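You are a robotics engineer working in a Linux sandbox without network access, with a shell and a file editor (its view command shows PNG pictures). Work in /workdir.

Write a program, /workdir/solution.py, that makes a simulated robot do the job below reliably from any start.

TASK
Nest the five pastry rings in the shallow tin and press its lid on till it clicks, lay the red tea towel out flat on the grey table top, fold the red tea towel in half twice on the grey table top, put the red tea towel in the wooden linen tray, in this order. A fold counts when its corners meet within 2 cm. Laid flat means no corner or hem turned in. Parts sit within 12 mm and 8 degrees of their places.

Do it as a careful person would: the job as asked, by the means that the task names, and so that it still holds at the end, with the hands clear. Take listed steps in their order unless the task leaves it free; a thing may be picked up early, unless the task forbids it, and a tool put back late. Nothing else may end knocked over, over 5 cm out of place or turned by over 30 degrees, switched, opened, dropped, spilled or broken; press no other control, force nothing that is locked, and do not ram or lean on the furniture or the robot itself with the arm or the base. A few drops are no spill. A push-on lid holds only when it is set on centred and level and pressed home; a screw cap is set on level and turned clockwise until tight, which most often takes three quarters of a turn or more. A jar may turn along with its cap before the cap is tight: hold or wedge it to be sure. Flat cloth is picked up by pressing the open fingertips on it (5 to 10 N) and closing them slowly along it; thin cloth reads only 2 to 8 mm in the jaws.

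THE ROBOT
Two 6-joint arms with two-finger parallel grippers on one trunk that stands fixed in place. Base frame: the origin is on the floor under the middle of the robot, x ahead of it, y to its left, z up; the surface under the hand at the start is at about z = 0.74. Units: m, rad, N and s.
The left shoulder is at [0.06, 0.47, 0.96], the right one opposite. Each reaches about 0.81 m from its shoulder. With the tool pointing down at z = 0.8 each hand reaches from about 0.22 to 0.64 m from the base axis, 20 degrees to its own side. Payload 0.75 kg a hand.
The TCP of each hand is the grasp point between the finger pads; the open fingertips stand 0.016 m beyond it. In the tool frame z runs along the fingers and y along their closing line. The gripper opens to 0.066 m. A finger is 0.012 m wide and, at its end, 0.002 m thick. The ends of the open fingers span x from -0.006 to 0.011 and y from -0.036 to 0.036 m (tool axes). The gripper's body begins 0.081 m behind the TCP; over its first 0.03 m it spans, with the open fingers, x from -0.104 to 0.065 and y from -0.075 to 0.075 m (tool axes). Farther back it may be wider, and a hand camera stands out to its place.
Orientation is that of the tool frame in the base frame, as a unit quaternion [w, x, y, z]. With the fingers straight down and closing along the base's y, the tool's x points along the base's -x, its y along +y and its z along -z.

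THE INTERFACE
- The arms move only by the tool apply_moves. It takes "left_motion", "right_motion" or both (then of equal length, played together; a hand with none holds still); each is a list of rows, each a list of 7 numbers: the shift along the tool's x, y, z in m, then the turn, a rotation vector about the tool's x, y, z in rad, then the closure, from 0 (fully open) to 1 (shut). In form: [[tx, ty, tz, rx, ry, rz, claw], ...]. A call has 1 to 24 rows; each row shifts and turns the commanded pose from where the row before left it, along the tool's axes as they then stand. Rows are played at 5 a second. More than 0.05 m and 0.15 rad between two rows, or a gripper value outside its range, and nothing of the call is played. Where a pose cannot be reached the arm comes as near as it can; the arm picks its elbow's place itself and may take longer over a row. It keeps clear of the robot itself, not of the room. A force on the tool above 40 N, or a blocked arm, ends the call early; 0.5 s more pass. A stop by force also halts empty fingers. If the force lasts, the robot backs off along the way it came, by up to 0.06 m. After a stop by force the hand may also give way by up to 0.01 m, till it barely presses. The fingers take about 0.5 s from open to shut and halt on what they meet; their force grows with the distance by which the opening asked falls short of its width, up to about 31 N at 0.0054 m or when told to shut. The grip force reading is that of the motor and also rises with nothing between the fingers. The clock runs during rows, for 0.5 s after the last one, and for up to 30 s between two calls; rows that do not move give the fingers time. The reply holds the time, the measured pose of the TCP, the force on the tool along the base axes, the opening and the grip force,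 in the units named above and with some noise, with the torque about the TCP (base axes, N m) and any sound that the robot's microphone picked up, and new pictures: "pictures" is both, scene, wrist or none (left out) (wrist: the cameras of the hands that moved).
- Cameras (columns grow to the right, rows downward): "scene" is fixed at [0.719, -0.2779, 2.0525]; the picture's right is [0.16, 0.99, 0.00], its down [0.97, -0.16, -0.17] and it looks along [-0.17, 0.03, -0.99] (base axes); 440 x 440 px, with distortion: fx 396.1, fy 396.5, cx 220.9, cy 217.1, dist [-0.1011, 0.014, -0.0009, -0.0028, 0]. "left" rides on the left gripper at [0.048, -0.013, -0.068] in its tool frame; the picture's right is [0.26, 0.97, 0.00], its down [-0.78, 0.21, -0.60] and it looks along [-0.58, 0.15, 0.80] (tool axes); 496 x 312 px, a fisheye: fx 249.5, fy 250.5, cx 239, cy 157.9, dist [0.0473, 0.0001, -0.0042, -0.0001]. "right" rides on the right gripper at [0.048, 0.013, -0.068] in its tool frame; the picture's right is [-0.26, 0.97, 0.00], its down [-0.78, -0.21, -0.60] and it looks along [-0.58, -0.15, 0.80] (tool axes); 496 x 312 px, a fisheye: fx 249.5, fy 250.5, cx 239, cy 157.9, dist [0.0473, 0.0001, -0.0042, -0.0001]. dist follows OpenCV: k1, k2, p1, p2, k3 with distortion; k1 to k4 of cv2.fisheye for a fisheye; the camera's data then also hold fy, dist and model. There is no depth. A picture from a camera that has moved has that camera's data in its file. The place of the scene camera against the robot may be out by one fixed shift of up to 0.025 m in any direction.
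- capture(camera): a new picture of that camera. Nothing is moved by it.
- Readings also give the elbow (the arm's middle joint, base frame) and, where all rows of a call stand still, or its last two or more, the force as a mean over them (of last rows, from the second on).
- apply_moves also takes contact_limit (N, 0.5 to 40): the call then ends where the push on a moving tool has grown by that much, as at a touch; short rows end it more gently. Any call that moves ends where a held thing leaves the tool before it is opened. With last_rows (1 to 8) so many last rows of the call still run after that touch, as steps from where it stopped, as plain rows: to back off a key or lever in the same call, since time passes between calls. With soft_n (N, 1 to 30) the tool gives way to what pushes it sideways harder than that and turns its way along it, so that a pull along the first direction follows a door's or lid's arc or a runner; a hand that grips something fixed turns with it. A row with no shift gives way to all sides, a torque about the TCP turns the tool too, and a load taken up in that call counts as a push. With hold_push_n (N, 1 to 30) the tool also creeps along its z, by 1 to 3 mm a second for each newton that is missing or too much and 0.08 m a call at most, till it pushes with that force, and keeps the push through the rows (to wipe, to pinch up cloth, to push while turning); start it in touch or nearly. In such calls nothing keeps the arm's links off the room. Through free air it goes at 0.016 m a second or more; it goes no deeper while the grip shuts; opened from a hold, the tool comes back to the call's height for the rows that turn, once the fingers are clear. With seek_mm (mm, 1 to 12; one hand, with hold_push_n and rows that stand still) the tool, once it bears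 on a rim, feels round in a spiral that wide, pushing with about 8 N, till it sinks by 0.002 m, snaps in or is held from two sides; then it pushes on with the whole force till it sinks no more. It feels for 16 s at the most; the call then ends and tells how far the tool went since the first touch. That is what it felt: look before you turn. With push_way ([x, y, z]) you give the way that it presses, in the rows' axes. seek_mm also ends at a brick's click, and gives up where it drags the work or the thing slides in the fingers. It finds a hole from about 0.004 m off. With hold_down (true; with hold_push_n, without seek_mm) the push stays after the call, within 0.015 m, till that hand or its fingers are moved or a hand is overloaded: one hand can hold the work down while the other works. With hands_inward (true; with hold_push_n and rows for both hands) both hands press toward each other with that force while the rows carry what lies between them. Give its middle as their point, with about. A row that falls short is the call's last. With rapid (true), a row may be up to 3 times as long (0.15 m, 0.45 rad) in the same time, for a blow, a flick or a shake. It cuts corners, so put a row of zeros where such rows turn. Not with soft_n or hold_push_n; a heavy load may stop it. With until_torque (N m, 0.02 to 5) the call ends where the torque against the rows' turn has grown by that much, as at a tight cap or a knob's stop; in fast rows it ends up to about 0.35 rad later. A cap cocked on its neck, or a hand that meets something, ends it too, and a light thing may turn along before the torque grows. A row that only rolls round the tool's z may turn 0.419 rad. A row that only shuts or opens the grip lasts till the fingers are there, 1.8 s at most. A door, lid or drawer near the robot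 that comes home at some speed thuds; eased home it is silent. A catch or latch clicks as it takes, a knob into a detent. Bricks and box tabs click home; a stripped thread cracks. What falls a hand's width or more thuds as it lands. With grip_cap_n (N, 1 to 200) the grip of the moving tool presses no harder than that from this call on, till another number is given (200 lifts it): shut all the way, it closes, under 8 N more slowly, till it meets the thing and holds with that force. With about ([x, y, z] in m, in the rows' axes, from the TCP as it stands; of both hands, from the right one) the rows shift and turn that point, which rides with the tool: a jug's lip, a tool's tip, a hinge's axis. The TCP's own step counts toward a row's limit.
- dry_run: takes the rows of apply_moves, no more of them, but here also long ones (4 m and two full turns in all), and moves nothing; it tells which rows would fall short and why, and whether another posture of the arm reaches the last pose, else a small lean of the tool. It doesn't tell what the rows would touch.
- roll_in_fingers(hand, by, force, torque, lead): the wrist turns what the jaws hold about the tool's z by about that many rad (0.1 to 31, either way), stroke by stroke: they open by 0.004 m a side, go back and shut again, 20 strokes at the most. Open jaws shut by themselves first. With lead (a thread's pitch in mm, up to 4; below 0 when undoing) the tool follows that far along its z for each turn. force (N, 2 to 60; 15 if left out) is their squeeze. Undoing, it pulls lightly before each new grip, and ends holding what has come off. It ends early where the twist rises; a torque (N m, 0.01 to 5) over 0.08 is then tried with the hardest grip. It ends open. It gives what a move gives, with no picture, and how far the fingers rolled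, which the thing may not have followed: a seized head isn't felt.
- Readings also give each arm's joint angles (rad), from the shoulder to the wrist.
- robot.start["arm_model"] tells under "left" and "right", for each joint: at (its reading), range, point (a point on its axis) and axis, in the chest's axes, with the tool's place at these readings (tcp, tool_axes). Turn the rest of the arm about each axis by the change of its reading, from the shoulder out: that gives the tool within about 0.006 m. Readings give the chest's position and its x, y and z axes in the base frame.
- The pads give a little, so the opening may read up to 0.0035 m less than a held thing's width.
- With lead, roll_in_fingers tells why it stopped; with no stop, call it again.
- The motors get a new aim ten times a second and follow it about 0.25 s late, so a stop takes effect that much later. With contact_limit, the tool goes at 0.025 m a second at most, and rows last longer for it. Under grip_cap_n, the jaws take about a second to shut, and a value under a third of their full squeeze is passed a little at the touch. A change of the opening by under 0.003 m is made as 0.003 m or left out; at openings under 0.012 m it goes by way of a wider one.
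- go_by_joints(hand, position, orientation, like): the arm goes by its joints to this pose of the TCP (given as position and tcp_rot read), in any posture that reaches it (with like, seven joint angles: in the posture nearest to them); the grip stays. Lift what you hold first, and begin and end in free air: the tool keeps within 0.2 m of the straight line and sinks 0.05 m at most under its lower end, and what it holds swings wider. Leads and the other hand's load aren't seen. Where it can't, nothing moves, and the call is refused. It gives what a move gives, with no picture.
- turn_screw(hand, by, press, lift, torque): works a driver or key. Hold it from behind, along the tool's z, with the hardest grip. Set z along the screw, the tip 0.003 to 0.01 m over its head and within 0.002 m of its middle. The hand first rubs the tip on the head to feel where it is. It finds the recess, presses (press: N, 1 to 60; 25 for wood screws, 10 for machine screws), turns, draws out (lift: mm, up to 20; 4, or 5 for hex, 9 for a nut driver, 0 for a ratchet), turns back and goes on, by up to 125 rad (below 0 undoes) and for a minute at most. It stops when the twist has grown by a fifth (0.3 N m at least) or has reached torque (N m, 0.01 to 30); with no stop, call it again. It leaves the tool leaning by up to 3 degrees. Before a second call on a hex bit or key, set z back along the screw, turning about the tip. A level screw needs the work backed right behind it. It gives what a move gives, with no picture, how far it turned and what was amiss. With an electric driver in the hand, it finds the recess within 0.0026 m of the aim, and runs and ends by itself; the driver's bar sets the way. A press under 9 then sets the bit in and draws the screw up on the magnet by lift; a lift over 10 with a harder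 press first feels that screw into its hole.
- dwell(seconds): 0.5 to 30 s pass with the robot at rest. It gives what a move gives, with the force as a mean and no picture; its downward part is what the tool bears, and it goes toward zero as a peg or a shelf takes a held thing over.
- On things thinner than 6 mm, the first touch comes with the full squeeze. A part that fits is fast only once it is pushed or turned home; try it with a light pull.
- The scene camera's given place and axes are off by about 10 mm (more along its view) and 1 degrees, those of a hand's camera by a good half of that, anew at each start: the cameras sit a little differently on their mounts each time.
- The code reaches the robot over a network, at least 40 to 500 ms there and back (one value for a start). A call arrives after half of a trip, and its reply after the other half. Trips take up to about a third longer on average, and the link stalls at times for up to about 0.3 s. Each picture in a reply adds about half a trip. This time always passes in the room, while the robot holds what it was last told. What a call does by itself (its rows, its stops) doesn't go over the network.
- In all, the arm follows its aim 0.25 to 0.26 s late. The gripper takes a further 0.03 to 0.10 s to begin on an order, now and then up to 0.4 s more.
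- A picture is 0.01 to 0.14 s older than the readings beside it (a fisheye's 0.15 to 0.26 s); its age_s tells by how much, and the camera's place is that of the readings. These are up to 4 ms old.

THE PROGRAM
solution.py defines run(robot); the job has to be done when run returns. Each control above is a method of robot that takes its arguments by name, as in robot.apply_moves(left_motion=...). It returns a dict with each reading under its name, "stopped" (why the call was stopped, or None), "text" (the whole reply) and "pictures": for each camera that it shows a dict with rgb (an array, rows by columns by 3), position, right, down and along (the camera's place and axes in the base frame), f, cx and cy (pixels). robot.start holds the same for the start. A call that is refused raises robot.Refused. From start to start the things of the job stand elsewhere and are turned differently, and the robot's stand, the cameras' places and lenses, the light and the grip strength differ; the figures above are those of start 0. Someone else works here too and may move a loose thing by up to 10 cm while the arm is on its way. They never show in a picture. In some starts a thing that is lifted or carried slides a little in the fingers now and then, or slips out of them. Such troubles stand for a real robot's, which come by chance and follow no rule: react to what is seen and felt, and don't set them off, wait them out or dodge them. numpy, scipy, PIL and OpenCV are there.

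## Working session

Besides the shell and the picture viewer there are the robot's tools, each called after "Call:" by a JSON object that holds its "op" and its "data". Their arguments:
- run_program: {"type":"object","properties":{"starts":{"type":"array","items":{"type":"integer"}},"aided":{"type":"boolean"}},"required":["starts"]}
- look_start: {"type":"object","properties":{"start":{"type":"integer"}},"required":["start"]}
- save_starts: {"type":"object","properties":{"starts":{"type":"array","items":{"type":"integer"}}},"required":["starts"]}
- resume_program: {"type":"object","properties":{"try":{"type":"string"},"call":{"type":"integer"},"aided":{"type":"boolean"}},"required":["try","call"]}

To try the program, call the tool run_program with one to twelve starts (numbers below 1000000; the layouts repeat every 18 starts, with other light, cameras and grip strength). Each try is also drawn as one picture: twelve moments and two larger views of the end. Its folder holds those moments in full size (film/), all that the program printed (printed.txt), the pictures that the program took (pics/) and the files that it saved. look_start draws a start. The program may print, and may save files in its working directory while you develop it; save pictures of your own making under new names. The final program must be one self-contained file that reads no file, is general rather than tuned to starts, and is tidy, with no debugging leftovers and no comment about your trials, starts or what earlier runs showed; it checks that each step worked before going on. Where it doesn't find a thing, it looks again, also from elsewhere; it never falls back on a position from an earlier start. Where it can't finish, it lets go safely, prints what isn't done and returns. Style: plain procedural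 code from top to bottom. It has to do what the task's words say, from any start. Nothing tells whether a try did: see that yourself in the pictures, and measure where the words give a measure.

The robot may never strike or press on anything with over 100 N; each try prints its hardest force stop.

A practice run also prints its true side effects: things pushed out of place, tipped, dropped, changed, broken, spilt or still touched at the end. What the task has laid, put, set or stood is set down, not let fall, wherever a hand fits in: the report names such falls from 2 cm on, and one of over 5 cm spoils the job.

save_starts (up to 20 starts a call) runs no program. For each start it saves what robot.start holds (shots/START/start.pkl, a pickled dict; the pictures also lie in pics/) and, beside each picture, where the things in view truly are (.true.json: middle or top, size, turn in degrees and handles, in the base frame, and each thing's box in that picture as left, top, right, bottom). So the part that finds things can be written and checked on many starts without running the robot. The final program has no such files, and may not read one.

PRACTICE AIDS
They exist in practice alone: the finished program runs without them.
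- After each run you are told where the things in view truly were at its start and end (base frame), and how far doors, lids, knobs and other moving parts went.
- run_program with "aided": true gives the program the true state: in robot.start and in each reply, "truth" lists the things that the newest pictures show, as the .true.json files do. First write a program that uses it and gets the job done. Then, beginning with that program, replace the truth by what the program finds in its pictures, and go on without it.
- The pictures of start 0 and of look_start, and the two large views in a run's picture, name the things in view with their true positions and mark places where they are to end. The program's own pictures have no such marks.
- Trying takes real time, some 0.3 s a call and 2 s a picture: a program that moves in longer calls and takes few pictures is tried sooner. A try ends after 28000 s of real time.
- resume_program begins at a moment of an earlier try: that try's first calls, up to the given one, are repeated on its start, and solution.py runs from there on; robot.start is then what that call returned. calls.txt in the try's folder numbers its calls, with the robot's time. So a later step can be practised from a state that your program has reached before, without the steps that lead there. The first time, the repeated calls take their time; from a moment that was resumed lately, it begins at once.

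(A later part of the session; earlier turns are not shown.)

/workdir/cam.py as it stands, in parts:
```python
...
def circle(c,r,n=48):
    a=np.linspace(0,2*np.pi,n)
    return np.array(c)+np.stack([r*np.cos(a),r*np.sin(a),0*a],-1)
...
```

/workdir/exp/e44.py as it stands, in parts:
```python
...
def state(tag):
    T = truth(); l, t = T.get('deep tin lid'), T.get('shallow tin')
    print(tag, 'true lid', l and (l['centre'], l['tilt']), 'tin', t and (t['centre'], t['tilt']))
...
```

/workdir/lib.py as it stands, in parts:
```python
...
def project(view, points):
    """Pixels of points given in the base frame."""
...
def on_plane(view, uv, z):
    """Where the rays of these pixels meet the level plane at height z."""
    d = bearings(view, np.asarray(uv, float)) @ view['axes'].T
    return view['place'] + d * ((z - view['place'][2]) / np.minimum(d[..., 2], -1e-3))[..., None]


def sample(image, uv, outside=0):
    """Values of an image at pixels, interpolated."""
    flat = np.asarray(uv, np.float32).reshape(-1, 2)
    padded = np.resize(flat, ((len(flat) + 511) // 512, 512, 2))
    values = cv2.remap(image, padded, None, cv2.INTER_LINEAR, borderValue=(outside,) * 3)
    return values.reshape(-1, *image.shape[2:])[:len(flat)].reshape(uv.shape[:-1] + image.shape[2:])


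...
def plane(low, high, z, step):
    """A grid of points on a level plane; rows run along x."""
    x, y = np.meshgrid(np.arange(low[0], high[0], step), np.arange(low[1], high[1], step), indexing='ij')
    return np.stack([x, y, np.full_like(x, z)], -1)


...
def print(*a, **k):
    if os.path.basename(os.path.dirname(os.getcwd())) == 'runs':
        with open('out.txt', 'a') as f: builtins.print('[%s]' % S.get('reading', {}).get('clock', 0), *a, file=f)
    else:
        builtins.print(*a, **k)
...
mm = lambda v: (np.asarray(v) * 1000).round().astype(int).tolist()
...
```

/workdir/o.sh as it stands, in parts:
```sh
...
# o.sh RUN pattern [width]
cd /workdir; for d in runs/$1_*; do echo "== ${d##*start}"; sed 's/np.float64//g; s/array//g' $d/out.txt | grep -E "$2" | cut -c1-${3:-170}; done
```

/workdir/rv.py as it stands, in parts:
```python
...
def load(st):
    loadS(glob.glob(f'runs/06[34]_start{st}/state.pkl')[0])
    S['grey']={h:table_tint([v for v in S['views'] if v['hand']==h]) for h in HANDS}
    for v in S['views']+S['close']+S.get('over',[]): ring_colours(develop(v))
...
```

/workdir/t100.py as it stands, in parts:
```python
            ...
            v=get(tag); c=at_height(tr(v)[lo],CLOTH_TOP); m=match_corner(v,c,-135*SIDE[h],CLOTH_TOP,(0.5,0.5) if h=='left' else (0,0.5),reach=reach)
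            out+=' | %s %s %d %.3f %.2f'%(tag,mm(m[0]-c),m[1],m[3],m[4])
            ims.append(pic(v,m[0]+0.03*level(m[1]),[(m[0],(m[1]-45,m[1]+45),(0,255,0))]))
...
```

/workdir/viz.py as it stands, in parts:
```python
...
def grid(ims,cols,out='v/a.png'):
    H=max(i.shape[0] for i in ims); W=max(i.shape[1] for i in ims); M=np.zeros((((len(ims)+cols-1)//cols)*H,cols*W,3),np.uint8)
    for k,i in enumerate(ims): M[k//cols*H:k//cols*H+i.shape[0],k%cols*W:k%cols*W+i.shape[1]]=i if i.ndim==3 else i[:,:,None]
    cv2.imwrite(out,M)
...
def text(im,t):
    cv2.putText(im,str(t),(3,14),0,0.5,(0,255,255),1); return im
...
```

```bash
cd /workdir && for s in 41 42 44 46 47; do echo "== $s"; sed 's/np.float64//g; s/array//g' runs/118_start$s/out.txt | awk '/stripes/{p=1} /MARK fold 1/{p=0} p' | grep -v MARK | cut -c1-175; done
```

```text
== 41
[166.8] stripes 0 0
[166.8] scraped 1 A-D [-475, -52, 30] B-C [-475, 20, 38] C [757, -256, 743] D [745, 95, 741] top 0.784 open 0.97 spread 572
[170.6] drawn in A-D [-337, -54, 201] B-C [-349, 11, 210] C [567, -252, 743] D [543, 98, 741] top 0.956 open 0.71 spread 515
[174.5] far corners {'left': (0.039, [549, 96, 743], [10, 10, 0], -131), 'right': (0.059, [571, -255, 743], [23, 10, 0], 142)}
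[174.5] half over A-D [-102, -50, 89] B-C [-124, 21, 96] C [567, -252, 743] D [542, 98, 741] top 0.843 open 0.53 spread 357
[184.1] down left z 4 off [0, 0] below 0.082 [5, 0] above 0.133 [43, 26] -12 miss [-4, 7]
[184.1] down right z 3 off [1, 1] below 0.083 [4, -1] above 0.075 [29, -28] 9 miss [10, -6]
[184.1] down A-D [-30, -36, 5] B-C [-39, 35, 12] C [568, -252, 743] D [543, 98, 741] top 0.765 open 0.51 spread 351
[195.5] down left z 4 off [0, -1] below 0.128 [-8, 3] above 0.171 [48, 27] -3 miss [-16, 2]
[195.5] down right z 3 off [0, 0] below 0.087 [3, -1] above 0.070 [27, -23] 6 miss [4, -5]
[195.5] down A-D [-24, -31, 5] B-C [-30, 29, 11] C [566, -252, 743] D [531, 100, 741] top 0.762 open 0.51 spread 354
[206.8] down left z 3 off [-1, -1] below 0.092 [-8, 3] above 0.157 [19, 23] 0 miss [31, 6]
[206.8] down right z 3 off [-2, 2] below 0.089 [2, 0] above 0.089 [26, -21] 3 miss [4, -4]
[206.8] down A-D [-41, -33, 4] B-C [-31, 25, 12] C [566, -251, 743] D [532, 101, 741] top 0.766 open 0.51 spread 354
[219.1] down left z 4 off [-1, -2] below 0.099 [-8, -2] above 0.108 [37, 30] 6 miss [-17, -11]
[219.1] down right z 3 off [0, 1] below 0.091 [2, 0] above 0.114 [29, -27] -12 miss [1, 3]
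[219.1] down A-D [-19, -26, 5] B-C [-30, 25, 11] C [566, -251, 743] D [538, 100, 741] top 0.763 open 0.51 spread 352
[221.6] opened A-D [-19, -24, 10] B-C [-20, 17, 12] C [557, -253, 747] D [539, 92, 744] top 0.759 open 0.51 spread 345
[228.1] combed A-D [4, 1, 10] B-C [1, 9, 1] C [564, -248, 743] D [541, 97, 741] top 0.759 open 0.52 spread 347
[233.0] patted A-D [4, 3, -1] B-C [1, 7, 4] C [564, -245, 740] D [541, 97, 741] top 0.759 open 0.52 spread 346
[234.7] FOLD1 A-D [5, 1, 10] B-C [3, 9, -1] C [562, -247, 745] D [541, 98, 741] top 0.759 open 0.52 spread 346
== 42
[166.1] stripes 0 0
[166.1] scraped 1 A-D [-463, 3, 19] B-C [-470, 47, 43] C [758, -309, 744] D [750, 16, 744] top 0.791 open 0.94 spread 574
[170.0] drawn in A-D [-317, -10, 176] B-C [-327, 46, 215] C [542, -308, 744] D [525, 34, 764] top 0.962 open 0.69 spread 510
[174.0] far corners {'left': (0.069, [550, 40, 743], [9, -13, 0], -136), 'right': (0.042, [551, -309, 743], [9, -9, 0], 137)}
[174.0] half over A-D [-83, -13, 65] B-C [-100, 49, 98] C [542, -308, 744] D [526, 34, 764] top 0.844 open 0.52 spread 354
[181.9] down left z 10 off [2, 1] below 0.107 [-1, -1] above 0.135 [52, 21] 3 miss [-19, 9]
[181.9] down right z 8 off [2, 0] below 0.087 [-1, 1] above 0.078 [39, -31] 9 miss [-6, -1]
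[181.9] down A-D [-10, -25, -13] B-C [-25, 36, 13] C [541, -306, 747] D [524, 33, 764] top 0.771 open 0.51 spread 340
[190.9] down left z 8 off [2, -2] below 0.106 [-4, 8] above 0.100 [27, 20] -3 miss [23, 9]
[190.9] down right z 7 off [2, 3] below 0.083 [-1, 0] above 0.080 [40, -29] 6 miss [-3, -6]
[190.9] down A-D [-31, -18, -15] B-C [-32, 40, 15] C [541, -308, 745] D [525, 35, 764] top 0.768 open 0.5 spread 344
[201.5] down left z 9 off [-3, -7] below 0.112 [-6, 4] above 0.189 [52, 22] 3 miss [-22, -1]
[201.5] down right z 7 off [-1, 3] below 0.083 [-1, -2] above 0.116 [42, -32] -6 miss [2, -4]
[201.5] down A-D [-11, -13, -16] B-C [-37, 39, 17] C [541, -309, 743] D [523, 34, 765] top 0.768 open 0.5 spread 344
[213.8] down left z 8 off [1, -1] below 0.103 [-7, 6] above 0.079 [28, 18] -6 miss [24, 5]
[213.8] down right z 7 off [0, 1] below 0.083 [-2, 0] above 0.098 [41, -30] 0 miss [2, -6]
[213.8] down A-D [-32, -15, -16] B-C [-38, 39, 16] C [541, -307, 743] D [521, 37, 764] top 0.766 open 0.5 spread 345
[216.2] opened A-D [-33, -17, -6] B-C [-19, 16, 12] C [539, -308, 743] D [523, 32, 762] top 0.762 open 0.49 spread 341
[222.1] combed A-D [-14, 1, -2] B-C [-12, 19, 11] C [543, -294, 743] D [538, 52, 759] top 0.762 open 0.51 spread 348
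[225.3] patted A-D [-16, 1, -1] B-C [-12, 16, 14] C [544, -290, 741] D [542, 55, 750] top 0.765 open 0.51 spread 347
[227.1] FOLD1 A-D [-14, 0, 0] B-C [-12, 18, 12] C [543, -293, 743] D [537, 53, 758] top 0.763 open 0.51 spread 347
== 44
[193.3] stripes 0 0
[193.3] scraped 1 A-D [-474, -49, 31] B-C [-475, 26, 44] C [759, -255, 741] D [748, 97, 741] top 0.791 open 0.97 spread 573
[197.6] drawn in A-D [-331, -36, 203] B-C [-336, 34, 216] C [554, -268, 741] D [537, 83, 741] top 0.96 open 0.69 spread 511
[202.2] far corners {'left': (0.047, [543, 84, 743], [3, -6, 0], -127), 'right': (0.042, [560, -272, 743], [8, -15, 0], 137)}
[202.2] half over A-D [-98, -30, 90] B-C [-106, 47, 102] C [554, -268, 741] D [537, 83, 741] top 0.847 open 0.54 spread 353
[214.3] down left z 4 off [0, -2] below 0.110 [-3, -4] above 0.187 [57, 35] 12 miss [-26, -4]
[214.3] down right z 4 off [-1, 1] below 0.089 [-1, 0] above 0.083 [38, -33] 3 miss [-1, 0]
[214.3] down A-D [-24, -37, 7] B-C [-36, 35, 18] C [551, -269, 741] D [528, 84, 741] top 0.764 open 0.51 spread 354
[229.3] down left z 3 off [0, 0] below 0.128 [-8, -4] above 0.102 [29, 59] -12 miss [28, -25]
[229.3] down right z 3 off [0, -1] below 0.084 [2, 3] above 0.080 [37, -32] 6 miss [6, 0]
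[229.3] down A-D [-40, -41, 6] B-C [-42, 34, 17] C [553, -266, 741] D [514, 85, 741] top 0.774 open 0.5 spread 353
[244.7] down left z 4 off [1, 0] below 0.086 [4, -4] above 0.111 [46, 52] -3 miss [-3, 6]
[244.7] down right z 3 off [1, -1] below 0.081 [3, -4] above 0.080 [36, -33] 6 miss [2, -7]
[244.7] down A-D [-35, -58, 7] B-C [-37, 41, 17] C [553, -272, 741] D [534, 79, 741] top 0.763 open 0.51 spread 352
[256.9] down left z 3 off [0, 0] below 0.072 [0, -1] above 0.096 [11, 46] -3 miss [34, 7]
[256.9] down right z 3 off [0, 1] below 0.085 [3, -3] above 0.083 [37, -32] 6 miss [2, -1]
[256.9] down A-D [-39, -52, 7] B-C [-37, 35, 17] C [553, -272, 741] D [533, 80, 741] top 0.763 open 0.51 spread 353
[260.6] opened A-D [-13, -47, 16] B-C [-19, 18, 16] C [547, -266, 741] D [523, 77, 741] top 0.765 open 0.5 spread 344
[268.1] combed A-D [0, -24, 16] B-C [-8, 5, 1] C [551, -274, 741] D [530, 80, 741] top 0.76 open 0.52 spread 355
[274.6] patted A-D [2, -18, 8] B-C [-8, 5, 1] C [555, -274, 741] D [529, 80, 741] top 0.76 open 0.51 spread 355
[276.9] FOLD1 A-D [1, -24, 15] B-C [-5, -1, 7] C [556, -271, 741] D [528, 81, 741] top 0.76 open 0.51 spread 354
== 46
[207.6] stripes 0 0
[207.6] scraped 1 A-D [-469, -30, 36] B-C [-460, 47, 35] C [749, -332, 744] D [756, 18, 741] top 0.786 open 0.97 spread 563
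[211.7] drawn in A-D [-318, -52, 210] B-C [-330, 16, 210] C [547, -305, 744] D [534, 45, 741] top 0.961 open 0.7 spread 507
[215.7] far corners {'left': (0.039, [536, 47, 743], [-8, 27, 0], -130), 'right': (0.063, [550, -306, 743], [10, 17, 0], 140)}
[215.7] half over A-D [-90, -56, 95] B-C [-108, 13, 95] C [547, -305, 744] D [534, 45, 741] top 0.849 open 0.53 spread 364
[226.5] down left z 5 off [-2, -2] below 0.067 [6, 0] above 0.095 [17, 44] 3 miss [27, -10]
[226.5] down right z 5 off [-3, 0] below 0.082 [0, 0] above 0.112 [40, -31] 0 miss [-2, -2]
[226.5] down A-D [-41, -35, 17] B-C [-38, 32, 12] C [545, -304, 745] D [535, 49, 741] top 0.778 open 0.5 spread 353
[236.8] down left z 6 off [1, 0] below 0.245 [8, 8] above 0.126 [56, 45] 6 miss [-34, 7]
[236.8] down right z 3 off [0, -2] below 0.084 [-2, -2] above 0.124 [40, -31] 0 miss [-1, -4]
[236.8] down A-D [-31, -40, 18] B-C [-36, 33, 10] C [540, -305, 746] D [549, 46, 741] top 0.779 open 0.5 spread 351
[248.0] down left z 5 off [0, -3] below 0.145 [8, 8] above 0.175 [60, 39] 12 miss [-4, 7]
[248.0] down right z 3 off [0, 1] below 0.084 [-2, -2] above 0.116 [40, -30] 0 miss [1, -2]
[248.0] down A-D [-67, -35, 17] B-C [-39, 31, 11] C [541, -306, 745] D [551, 46, 741] top 0.777 open 0.51 spread 352
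[257.5] down left z 4 off [-1, -3] below 0.145 [8, 8] above 0.112 [58, 41] 9 miss [5, 0]
[257.5] down right z 4 off [0, 3] below 0.082 [-4, -1] above 0.111 [40, -30] 0 miss [1, -4]
[257.5] down A-D [-73, -29, 16] B-C [-40, 35, 12] C [540, -306, 744] D [550, 45, 741] top 0.774 open 0.51 spread 351
[259.7] opened A-D [-44, -21, 27] B-C [-18, 11, 10] C [536, -306, 744] D [549, 42, 741] top 0.768 open 0.51 spread 348
[265.7] combed A-D [-30, -2, 10] B-C [-5, 12, 0] C [538, -303, 744] D [552, 46, 741] top 0.76 open 0.5 spread 349
[271.3] patted A-D [-29, -2, 8] B-C [-11, 12, 3] C [539, -300, 740] D [551, 45, 741] top 0.761 open 0.5 spread 345
[273.1] FOLD1 A-D [-29, -1, 8] B-C [-5, 11, 0] C [537, -302, 744] D [550, 47, 741] top 0.76 open 0.5 spread 349
== 47
[175.4] stripes 0 0
[175.4] scraped 1 A-D [-476, -33, 27] B-C [-473, 39, 24] C [740, -310, 744] D [738, 42, 744] top 0.795 open 0.97 spread 575
[179.2] drawn in A-D [-337, -39, 201] B-C [-336, 28, 199] C [551, -299, 744] D [542, 52, 744] top 0.968 open 0.7 spread 507
[183.4] far corners {'left': (0.036, [551, 50, 743], [11, 0, 0], -131), 'right': (0.047, [558, -300, 743], [6, 1, 0], 139)}
[183.4] half over A-D [-107, -38, 90] B-C [-101, 34, 79] C [551, -299, 744] D [542, 52, 744] top 0.856 open 0.54 spread 351
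[195.2] down left z 3 off [-1, -2] below 0.097 [-8, 4] above 0.177 [56, 35] 9 miss [-28, 4]
[195.2] down right z 2 off [0, -2] below 0.087 [6, -1] above 0.109 [37, -30] 3 miss [6, -1]
[195.2] down A-D [-22, -39, 7] B-C [-34, 35, -2] C [551, -299, 744] D [530, 54, 741] top 0.768 open 0.5 spread 354
[207.6] down left z 2 off [1, -2] below 0.074 [-4, 4] above 0.140 [35, 55] -12 miss [26, -19]
[207.6] down right z 1 off [-1, 1] below 0.084 [4, -2] above 0.115 [37, -28] 3 miss [3, -4]
[207.6] down A-D [-58, -33, 6] B-C [-30, 35, -3] C [548, -300, 745] D [536, 51, 741] top 0.77 open 0.51 spread 351
[218.8] down left z 3 off [1, 0] below 0.083 [-4, -1] above 0.160 [59, 36] 12 miss [-22, 14]
[218.8] down right z 2 off [1, -2] below 0.089 [5, -6] above 0.083 [36, -34] 3 miss [3, 3]
[218.8] down A-D [-31, -50, 7] B-C [-31, 35, -3] C [550, -304, 745] D [535, 49, 741] top 0.768 open 0.51 spread 353
[228.5] down left z 3 off [0, 0] below 0.068 [-4, -1] above 0.139 [35, 19] -6 miss [26, 15]
[228.5] down right z 2 off [-1, 0] below 0.090 [2, -5] above 0.099 [37, -29] 3 miss [-2, -2]
[228.5] down A-D [-56, -35, 7] B-C [-26, 36, -3] C [547, -304, 745] D [536, 49, 741] top 0.768 open 0.51 spread 353
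[231.1] opened A-D [-51, -44, 19] B-C [-26, 36, -4] C [547, -303, 746] D [529, 48, 741] top 0.767 open 0.51 spread 351
[236.7] combed A-D [-31, -6, 10] B-C [0, 3, 1] C [550, -300, 741] D [534, 50, 741] top 0.763 open 0.52 spread 350
[242.0] patted A-D [-30, -4, 0] B-C [4, 7, 1] C [548, -301, 740] D [533, 51, 741] top 0.763 open 0.52 spread 352
[244.0] FOLD1 A-D [-30, -5, 10] B-C [5, 5, 2] C [548, -300, 743] D [533, 51, 741] top 0.764 open 0.52 spread 351
```

```bash
cd /workdir && cat pt.py && cat viz.py && cat pc.py
```

```text
import sys,glob,pickle
from viz import *
# pt.py cols scale 'tag[:hand],tag..' RUN...   (turned upright, last of each tag and hand)
cols=int(sys.argv[1]); sc=float(sys.argv[2]); ims=[]
for r in sys.argv[4:]:
  for d in sorted(glob.glob('runs/%s*'%r)):
    P=pickle.load(open(d+'/state.pkl','rb'))['pics']
    for t in sys.argv[3].split(','):
        tag,_,hand=t.partition(':'); m=[p for p in P if p.get('tag')==tag and p['hand'].startswith(hand)]
        im=m[-1]['rgb'][:312,:,::-1] if m else np.zeros((312,496,3),np.uint8)
        ims.append(text(cv2.resize(np.ascontiguousarray(im[::-1,::-1]),None,fx=sc,fy=sc,interpolation=cv2.INTER_AREA if sc<1 else cv2.INTER_CUBIC),'%s %s'%(d[5:].replace('_start','/'),t)))
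grid(ims,cols)
from lib import *
def big(view,sc=2):
    return cv2.resize(view['rgb'][:,:,::-1],None,fx=sc,fy=sc,interpolation=cv2.INTER_CUBIC)
def circ(c,r,axis=(0,0,1),n=64):
    a=np.linspace(0,2*np.pi,n); M=swing(UP,unit(axis)) if unit(axis)[2]>-0.99 else np.eye(3)
    return np.array(c)+np.stack([r*np.cos(a),r*np.sin(a),0*a],-1)@M.T
def line(im,uv,col,sc=2,closed=False):
    cv2.polylines(im,[np.round(((uv+0.5)*sc-0.5)*16).astype(np.int32)],closed,col,1,cv2.LINE_AA,4)
def dots(im,uv,col,sc=2,r=1):
    for p in np.reshape(uv,(-1,2)): cv2.circle(im,tuple(np.round((p+0.5)*sc-0.5).astype(int).tolist()),r,col,-1)
def grid(ims,cols,out='v/a.png'):
    H=max(i.shape[0] for i in ims); W=max(i.shape[1] for i in ims); M=np.zeros((((len(ims)+cols-1)//cols)*H,cols*W,3),np.uint8)
    for k,i in enumerate(ims): M[k//cols*H:k//cols*H+i.shape[0],k%cols*W:k%cols*W+i.shape[1]]=i if i.ndim==3 else i[:,:,None]
    cv2.imwrite(out,M)
def crop(im,uv,half,sc=2):
    c=(np.array(uv)*sc).astype(int); p=cv2.copyMakeBorder(im,half,half,half,half,0); c=np.clip(c,0,[im.shape[1],im.shape[0]])
    return p[c[1]:c[1]+2*half,c[0]:c[0]+2*half]
def text(im,t):
    cv2.putText(im,str(t),(3,14),0,0.5,(0,255,255),1); return im
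def loadS(path):
    S.clear(); S.update(pickle.load(open(path,'rb')))
import sys,glob,pickle
from lib import *
from viz import *
# pc.py cols size 'tag:hand:corner,..' RUN... : rectified crops round a true corner, with the true corners marked
cols=int(sys.argv[1]); size=float(sys.argv[2]); ims=[]; step=size*2/330
for r in sys.argv[4:]:
  for d in sorted(glob.glob('runs/%s*'%r)):
    st=pickle.load(open(d+'/state.pkl','rb')); P=st['pics']
    for t in sys.argv[3].split(','):
        tag,hand,k=t.split(':'); m=[p for p in P if p.get('tag')==tag and p['hand'].startswith(hand)]
        if not m: ims.append(np.zeros((330,330,3),np.uint8)); continue
        v=m[-1]; pr=min(st['pairs'],key=lambda q:abs(q[1]-v['clock'])); c=pr[2]; o=c['ABCD'.index(k)]; mid=o+0.55*size*unit(at_height(c.mean(0)-o,0)+1e-9)*(norm(c.mean(0)-o)>0.05)
        G=plane(mid-size,mid+size-1e-9,0.745,step)[:330,:330]; im=np.ascontiguousarray(sample(v['rgb'],project(v,G))[::-1,::-1,::-1])
        for n,q in zip('ABCD',c):
            q=on_plane(v,project(v,q),0.745); px=tuple(int(x) for x in (329-((q[:2]-G[0,0,:2])/step))[::-1])
            cv2.circle(im,px,2,(255,255,0),-1); cv2.putText(im,n,(px[0]+3,px[1]-3),0,0.4,(255,255,0),1)
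        ims.append(text(im,'%s %s'%(d[5:].replace('_start','/'),t)))
grid(ims,cols)
```

```bash
cd /workdir && cat > t118.py <<'EOF'
import sys,glob,pickle
from viz import *
# t118.py RUN hand fold starts..: rectified 'down' pictures with the fits
ims=[]; size=0.11; step=size*2/380
for s in sys.argv[4:]:
    st=pickle.load(open('runs/%s_start%s/state.pkl'%(sys.argv[1],s),'rb'))
    for k in range(4):
        m=[p for p in st['pics'] if p.get('tag')=='down fold %s %d'%(sys.argv[3],k) and p['hand'].startswith(sys.argv[2])]
        if not m: ims.append(np.zeros((380,380,3),np.uint8)); continue
        v=m[-1]; pr=min(st['pairs'],key=lambda q:abs(q[1]-v['clock'])); c=pr[2]; mid=v['pin']
        G=plane(mid-size,mid+size-1e-9,v['pin'][2],step)[:380,:380]; im=np.ascontiguousarray(sample(v['rgb'],project(v,G))[::-1,::-1,::-1])
        px=lambda q: tuple(int(x) for x in (379-((q[:2]-G[0,0,:2])/step))[::-1])
        for n,q in zip('ABCD',c):
            q=on_plane(v,project(v,q),v['pin'][2]); cv2.circle(im,px(q),2,(255,255,0),-1); cv2.putText(im,n,(px(q)[0]+3,px(q)[1]-3),0,0.4,(255,255,0),1)
        cv2.circle(im,px(v['pin']),3,(0,255,0),-1); cv2.circle(im,px(v['above'][1]),3,(255,0,255),-1); cv2.circle(im,px(v['below'][1]),3,(255,0,0),-1)
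        ims.append(text(im,'%s %d %.3f'%(s,k,v['above'][0])))
grid(ims,4)
EOF
python3 t118.py 118 l 1 41 44 46 47
```

```text
(no output)
```

View /workdir/v/a.png

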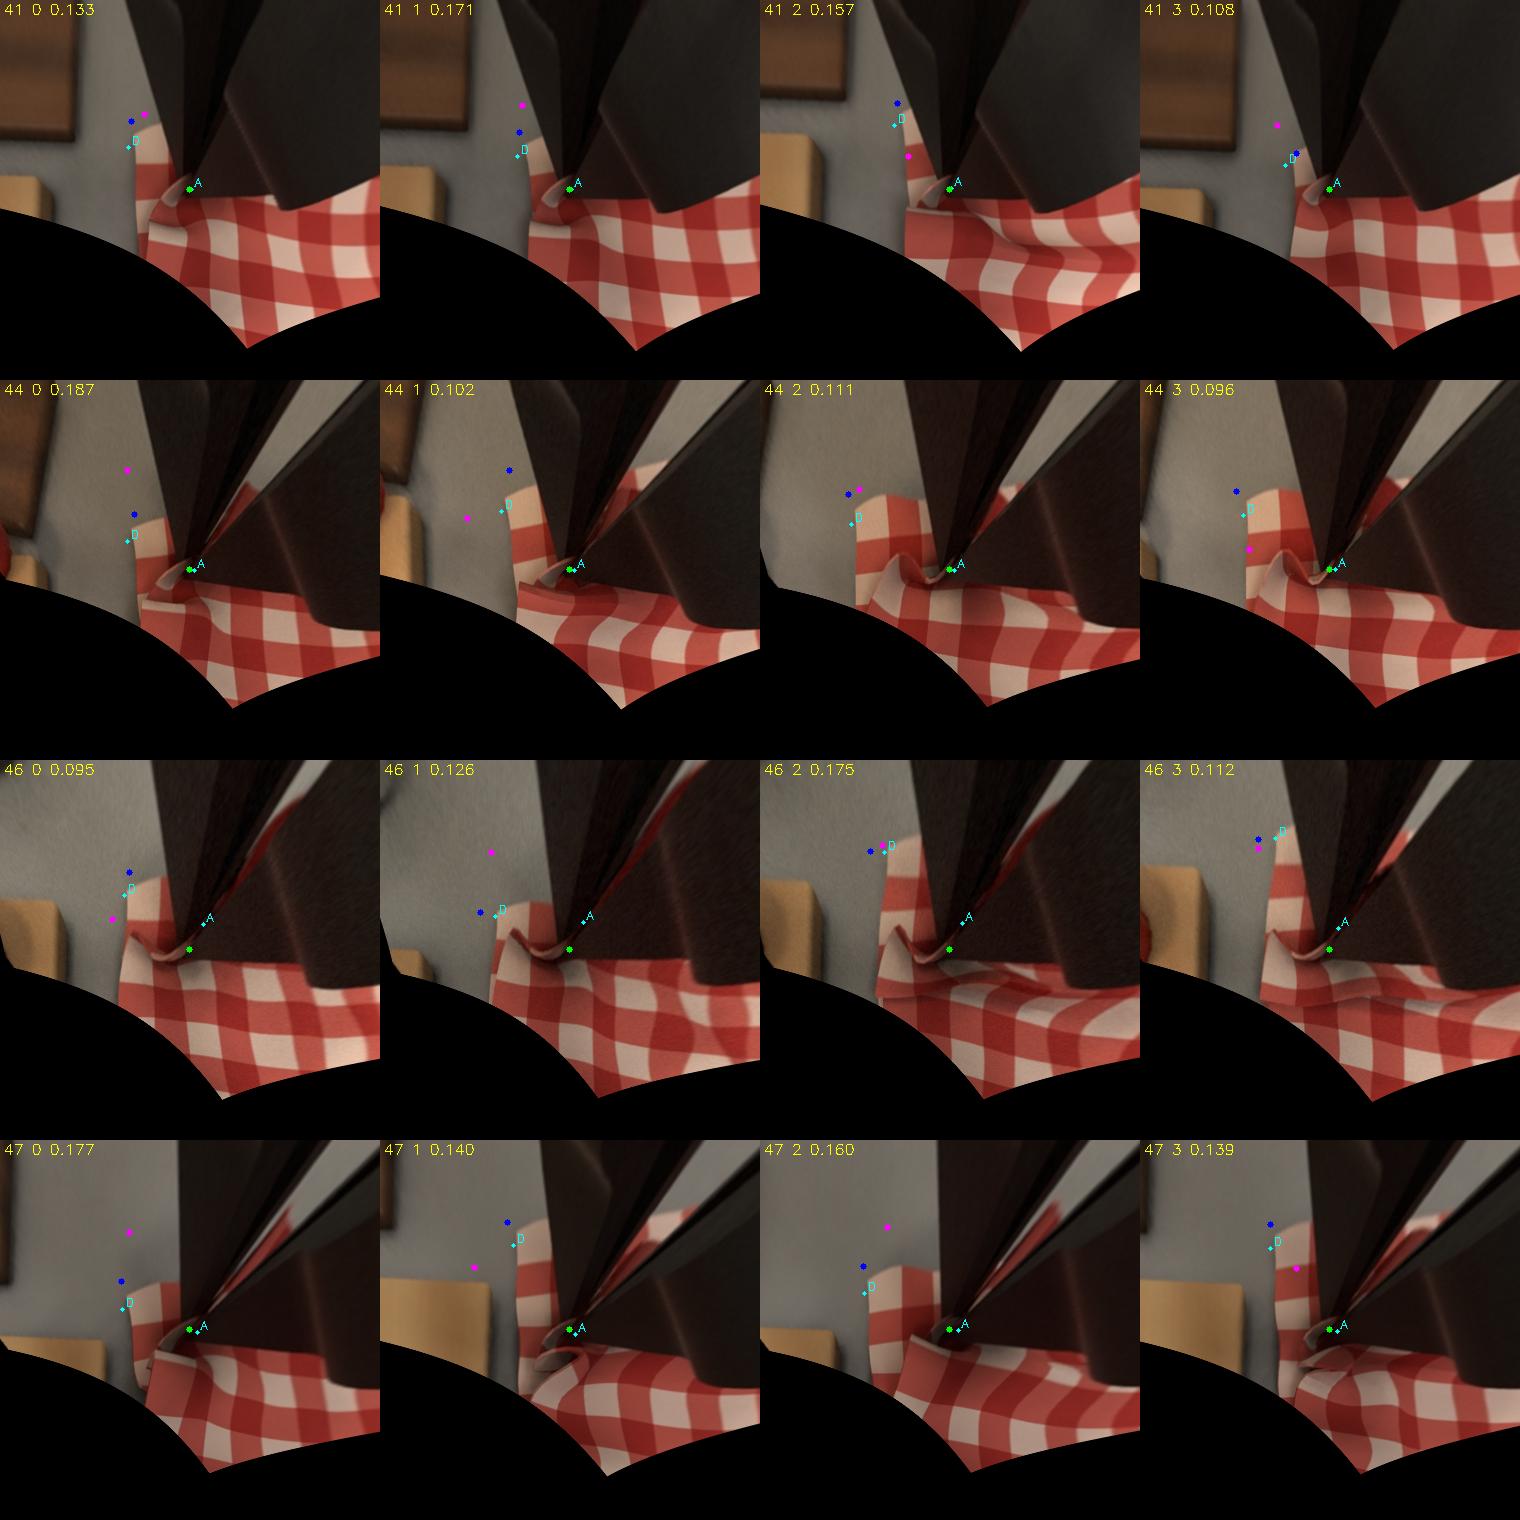

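```bash
cd /workdir && cat > t119.py <<'EOF'
import sys,glob,pickle
from lib import *
for d in sorted(glob.glob('runs/%s_*'%sys.argv[1])):
    st=pickle.load(open(d+'/state.pkl','rb')); P=st.get('pairs',[])
    tags=[p[0] for p in P]
    if 'FOLD1' not in tags: continue
    e=tags.index('FOLD1'); dn=[p for p in P[:e] if p[0]=='down']; op=[p for p in P[:e] if p[0]=='opened'][-1]; cb=[p for p in P[:e] if p[0]=='combed'][-1]; fin=P[e]
    out=d[-2:]
    for h,k,l in (('left',0,3),('right',1,2)):
        pin=dn[-1][3][h]; pin0=dn[0][3][h]
        out+='  |%s pin0-low %s pin-low %s held %s open %s comb %s fin %s lowmove %s'%(h[0],mm(pin0-dn[0][2][l])[:2],mm(pin-dn[-1][2][l])[:2],mm(dn[-1][2][k]-pin),mm(op[2][k]-pin),mm(cb[2][k]-pin),mm(fin[2][k]-pin),mm(fin[2][l]-dn[-1][2][l])[:2])+'\n  '
    print(out.rstrip())
EOF
python3 t119.py 118; python3 pt.py 4 0.75 'down fold 1 0:r,opened fold 1:r,combed fold 1:r,after 1:r' 118_start41 118_start46 118_start47 118_start44 118_start48 118_start40
```

```text
40  |l pin0-low [-40, -20] pin-low [-34, -22] held [-2, -6, 10] open [-10, -11, 14] comb [17, 5, 40] fin [7, 6, 36] lowmove [0, -3]
    |r pin0-low [-45, 39] pin-low [-41, 44] held [-4, 1, 17] open [-1, 1, 23] comb [39, 6, 13] fin [24, 8, 37] lowmove [2, -3]
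41  |l pin0-low [-28, -35] pin-low [-17, -25] held [-2, -1, 2] open [-1, -7, 10] comb [24, 23, 7] fin [25, 24, 7] lowmove [3, -2]
    |r pin0-low [-33, 29] pin-low [-23, 20] held [-7, 5, 11] open [-6, -5, 16] comb [22, -8, 1] fin [22, -7, 1] lowmove [-4, 4]
42  |l pin0-low [-8, -24] pin-low [-30, -14] held [-2, -1, 0] open [-1, -8, 8] comb [33, 30, 9] fin [32, 30, 10] lowmove [16, 16]
    |r pin0-low [-23, 30] pin-low [-35, 33] held [-3, 6, 12] open [14, -18, 8] comb [25, -1, 7] fin [25, -1, 8] lowmove [2, 14]
44  |l pin0-low [-19, -36] pin-low [-35, -50] held [-4, -2, 5] open [12, 0, 14] comb [32, 26, 14] fin [31, 27, 13] lowmove [-5, 1]
    |r pin0-low [-29, 30] pin-low [-29, 29] held [-8, 6, 15] open [4, -5, 14] comb [19, -26, -1] fin [27, -29, 5] lowmove [3, 1]
46  |l pin0-low [-37, -37] pin-low [-70, -31] held [-3, 2, 13] open [25, 7, 24] comb [42, 30, 7] fin [41, 32, 5] lowmove [0, 2]
    |r pin0-low [-33, 31] pin-low [-35, 33] held [-5, 2, 12] open [13, -22, 10] comb [28, -18, 0] fin [27, -18, 0] lowmove [-3, 4]
47  |l pin0-low [-14, -38] pin-low [-49, -34] held [-7, -1, 5] open [-9, -11, 17] comb [16, 29, 8] fin [16, 31, 8] lowmove [-3, 2]
    |r pin0-low [-30, 29] pin-low [-22, 30] held [-4, 6, 0] open [-4, 7, 0] comb [25, -23, 0] fin [28, -21, 3] lowmove [1, 4]
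48  |l pin0-low [-52, -13] pin-low [-52, -19] held [3, -7, 8] open [-2, -10, 10] comb [41, -8, 22] fin [42, -10, 22] lowmove [2, -4]
    |r pin0-low [-48, 36] pin-low [-27, 32] held [-5, -2, 15] open [3, -5, 18] comb [26, -41, 7] fin [26, -42, 13] lowmove [7, -11]
49  |l pin0-low [-49, -27] pin-low [-51, -31] held [-1, 4, 4] open [54, 18, 3] comb [57, 15, -1] fin [57, 16, -3] lowmove [5, -2]
    |r pin0-low [-36, 31] pin-low [-29, 25] held [-1, 8, 23] open [23, -22, 16] comb [34, -33, 0] fin [32, -30, 3] lowmove [-5, 2]
```

View /workdir/v/a.png

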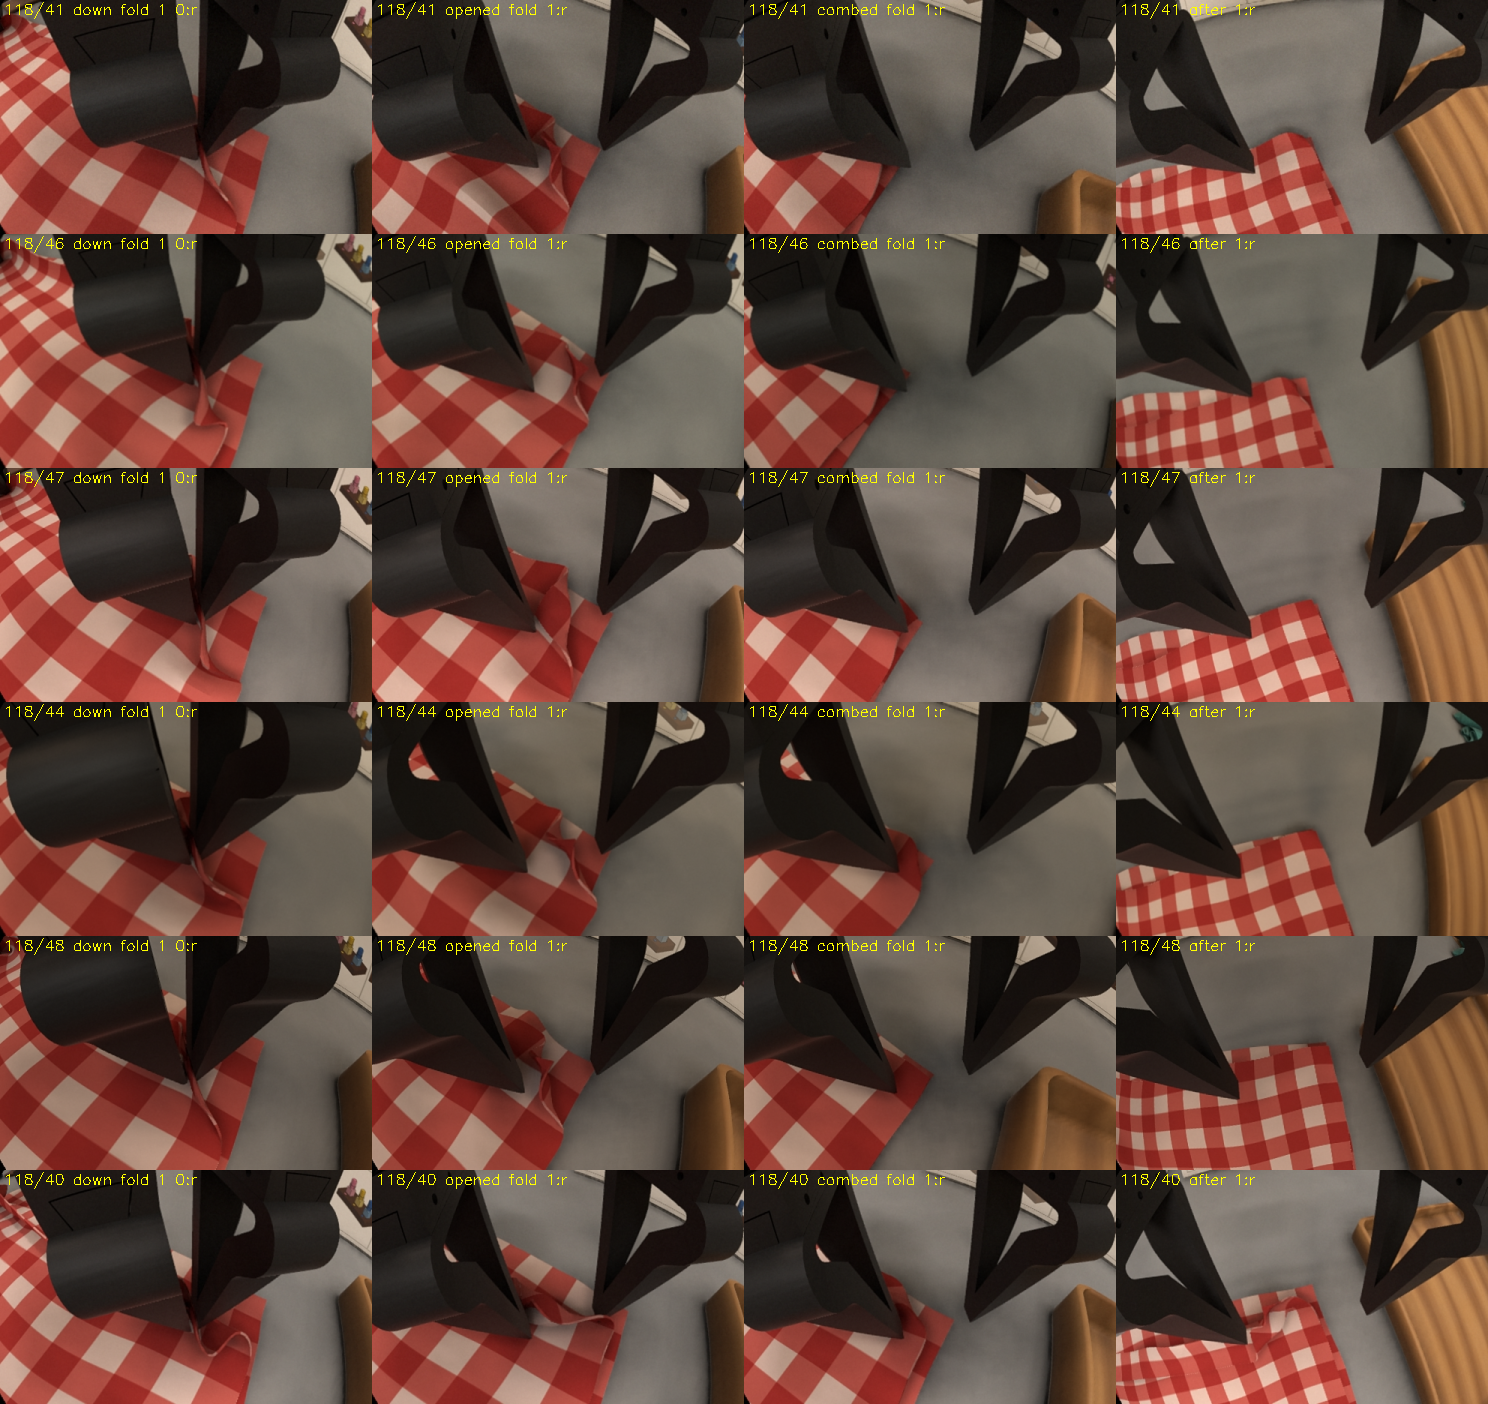

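```bash
cd /workdir && for s in 40 48 49; do echo "== $s"; sed 's/np.float64//g; s/array//g' runs/118_start$s/out.txt | awk '/corners fold 1/{p=1} /MARK fold 1/{p=0} p' | grep -v -E 'MARK|down right|down A' | cut -c1-190; done; python3 pt.py 5 0.6 'fold 1:l,half over fold 1:l,down fold 1 0:l,opened fold 1:l,after 1:l' 118_start41 118_start46 118_start47 118_start44 118_start48 118_start49 118_start40
```

```text
== 40
[154.0] corners fold 1 {'left': ([0.236, 0.0587, 0.743], -43, 0.97), 'right': ([0.2368, -0.2912, 0.743], 43, 0.95)}
[154.0] fold 1 A-D [-508, 6, 0] B-C [-509, 11, 6] C [745, -303, 743] D [743, 50, 741] top 0.749 open 1.0 spread 624
[178.8] scraped [1, 1] [('left', 0.002, 32.9), ('right', 0.0023, 32.6)]
[178.8] stripes 0 0
[178.8] scraped 1 A-D [-478, -27, 29] B-C [-476, 40, 38] C [740, -302, 743] D [743, 50, 741] top 0.785 open 0.98 spread 576
[182.6] drawn in A-D [-338, -31, 204] B-C [-342, 32, 214] C [551, -295, 742] D [544, 56, 741] top 0.959 open 0.72 spread 512
[186.6] far corners {'left': (0.032, [543, 62, 743], [4, 4, 0], -132), 'right': (0.055, [553, -289, 743], [11, 8, 0], 141)}
[186.6] half over A-D [-105, -36, 98] B-C [-113, 35, 101] C [551, -295, 742] D [544, 56, 741] top 0.86 open 0.51 spread 351
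[198.5] down left z -2 off [-1, -1] below 0.106 [7, 0] above 0.084 [35, 20] -9 miss [9, 13]
[209.4] down left z -1 off [-1, 0] below 0.112 [5, -6] above 0.090 [20, 25] 3 miss [15, -11]
[221.5] down left z -1 off [1, -1] below 0.132 [-8, -8] above 0.090 [19, 25] -6 miss [-12, -2]
[231.6] down left z 0 off [0, 0] below 0.086 [8, -4] above 0.108 [28, 22] -12 miss [9, 6]
[234.1] opened A-D [-37, -29, 13] B-C [-40, 47, 19] C [563, -299, 742] D [541, 49, 741] top 0.773 open 0.47 spread 349
[240.4] combed A-D [-17, -14, 39] B-C [-2, 53, 9] C [565, -300, 742] D [548, 50, 741] top 0.78 open 0.48 spread 350
[244.9] patted A-D [-14, -12, 37] B-C [-14, 54, 27] C [568, -301, 742] D [548, 50, 741] top 0.779 open 0.48 spread 352
[246.7] FOLD1 A-D [-27, -13, 35] B-C [-19, 55, 33] C [567, -300, 742] D [548, 50, 741] top 0.78 open 0.48 spread 351
== 48
[156.5] corners fold 1 {'left': ([0.2308, 0.0376, 0.743], -40, 0.96), 'right': ([0.2373, -0.3056, 0.743], 37, 0.9)}
[156.5] fold 1 A-D [-511, -6, -7] B-C [-504, 0, 9] C [750, -307, 743] D [744, 41, 748] top 0.752 open 1.0 spread 620
[170.1] corners fold 1 {'left': ([0.2459, 0.0406, 0.743], -42, 0.96), 'right': ([0.2396, -0.3034, 0.743], 39, 0.91)}
[170.1] fold 1 A-D [-496, -3, -7] B-C [-503, 4, 9] C [750, -307, 743] D [744, 41, 748] top 0.757 open 0.99 spread 609
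[183.3] a move fell short: ["row 1 (row 1: the arm would meet the robot's body; short by 0.001 m and 0.052 rad)"]
[198.7] scraped [1, 0] [('left', 0.0023, 21.8), ('right', 0.0023, 21.6)]
[198.7] stripes 0 0
[198.7] scraped 1 A-D [-465, -31, 12] B-C [-482, 27, 31] C [748, -308, 743] D [744, 41, 748] top 0.776 open 0.96 spread 577
[202.8] drawn in A-D [-343, -15, 186] B-C [-350, 36, 206] C [561, -316, 743] D [568, 34, 748] top 0.95 open 0.73 spread 516
[206.9] far corners {'left': (0.044, [565, 41, 743], [11, 1, 0], -134), 'right': (0.054, [562, -312, 743], [24, 12, 0], 136)}
[206.9] half over A-D [-112, -23, 71] B-C [-131, 27, 86] C [561, -316, 743] D [567, 34, 748] top 0.835 open 0.55 spread 360
[217.6] down left z 2 off [1, 0] below 0.124 [8, 1] above 0.139 [29, 43] -12 miss [16, -11]
[225.8] down left z 2 off [0, -1] below 0.183 [8, 7] above 0.130 [31, 46] -9 miss [1, 2]
[237.0] down left z 1 off [1, -2] below 0.198 [8, 8] above 0.135 [30, 48] -6 miss [1, -2]
[240.1] opened A-D [-48, -27, 4] B-C [-20, 19, 13] C [565, -318, 745] D [588, 19, 747] top 0.772 open 0.5 spread 338
[247.1] combed A-D [-11, -25, 17] B-C [-7, 0, 6] C [575, -335, 741] D [594, 19, 746] top 0.763 open 0.51 spread 355
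[252.5] patted A-D [-12, -25, 18] B-C [-7, 0, 6] C [579, -336, 741] D [595, 19, 745] top 0.763 open 0.51 spread 356
[254.7] FOLD1 A-D [-12, -25, 18] B-C [-8, 1, 10] C [576, -337, 743] D [596, 17, 745] top 0.763 open 0.51 spread 355
== 49
[152.2] corners fold 1 {'left': ([0.2366, 0.0652, 0.743], -36, 0.8), 'right': ([0.2417, -0.276, 0.743], 39, 0.92)}
[152.2] fold 1 A-D [-509, 2, -5] B-C [-470, 1, 11] C [723, -272, 741] D [750, 70, 746] top 0.76 open 0.96 spread 603
[173.5] HEARD thud, thud
[176.8] scraped [0, 2] [('left', 0.0, 20.8), ('right', 0.0024, 27.3)]
[185.9] corners fold 1 {'left': ([0.2307, 0.0679, 0.743], -40, 0.97), 'right': ([0.2436, -0.2701, 0.743], 40, 0.9)}
[185.9] fold 1 A-D [-516, 2, -6] B-C [-466, 6, 8] C [717, -272, 741] D [749, 69, 747] top 0.759 open 0.97 spread 600
[195.8] corners fold 1 {'left': ([0.2457, 0.0709, 0.743], -43, 0.97), 'right': ([0.2426, -0.2673, 0.743], 39, 0.92)}
[195.8] fold 1 A-D [-501, 5, -6] B-C [-466, 9, 9] C [717, -273, 741] D [749, 69, 747] top 0.759 open 0.96 spread 599
[223.7] scraped [1, 1] [('left', 0.0024, 14.5), ('right', 0.0019, 26.8)]
[223.7] stripes 0 0
[223.7] scraped 1 A-D [-466, -23, 25] B-C [-430, 43, 48] C [711, -275, 741] D [746, 66, 746] top 0.793 open 0.93 spread 554
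[227.6] drawn in A-D [-326, -26, 196] B-C [-338, 43, 222] C [558, -276, 741] D [545, 73, 743] top 0.967 open 0.7 spread 508
[231.7] far corners {'left': (0.086, [547, 71, 743], [4, -3, 0], -135), 'right': (0.04, [554, -282, 743], [12, -12, 0], 138)}
[231.7] half over A-D [-102, -27, 83] B-C [-114, 47, 107] C [558, -276, 741] D [545, 73, 743] top 0.85 open 0.51 spread 352
[241.2] down left z 5 off [0, -3] below 0.134 [-6, 8] above 0.163 [41, 30] -12 miss [-12, 13]
[252.9] down left z 9 off [1, -7] below 0.138 [8, -7] above 0.114 [13, 31] -6 miss [44, -8]
[263.5] down left z 7 off [2, -3] below 0.266 [8, 1] above 0.167 [35, 31] -12 miss [-24, 14]
[274.8] down left z 6 off [-1, -4] below 0.145 [8, 8] above 0.126 [15, 24] -9 miss [22, 19]
[277.2] opened A-D [-3, -9, 8] B-C [-1, 9, 16] C [545, -289, 741] D [576, 63, 741] top 0.759 open 0.47 spread 353
[284.2] combed A-D [0, -13, 4] B-C [8, -6, 0] C [547, -285, 741] D [576, 64, 741] top 0.761 open 0.48 spread 356
[289.8] patted A-D [0, -13, 3] B-C [9, -8, 0] C [545, -277, 740] D [576, 63, 741] top 0.76 open 0.48 spread 349
[291.8] FOLD1 A-D [1, -13, 2] B-C [8, -7, 3] C [545, -281, 741] D [575, 65, 741] top 0.76 open 0.48 spread 354
```

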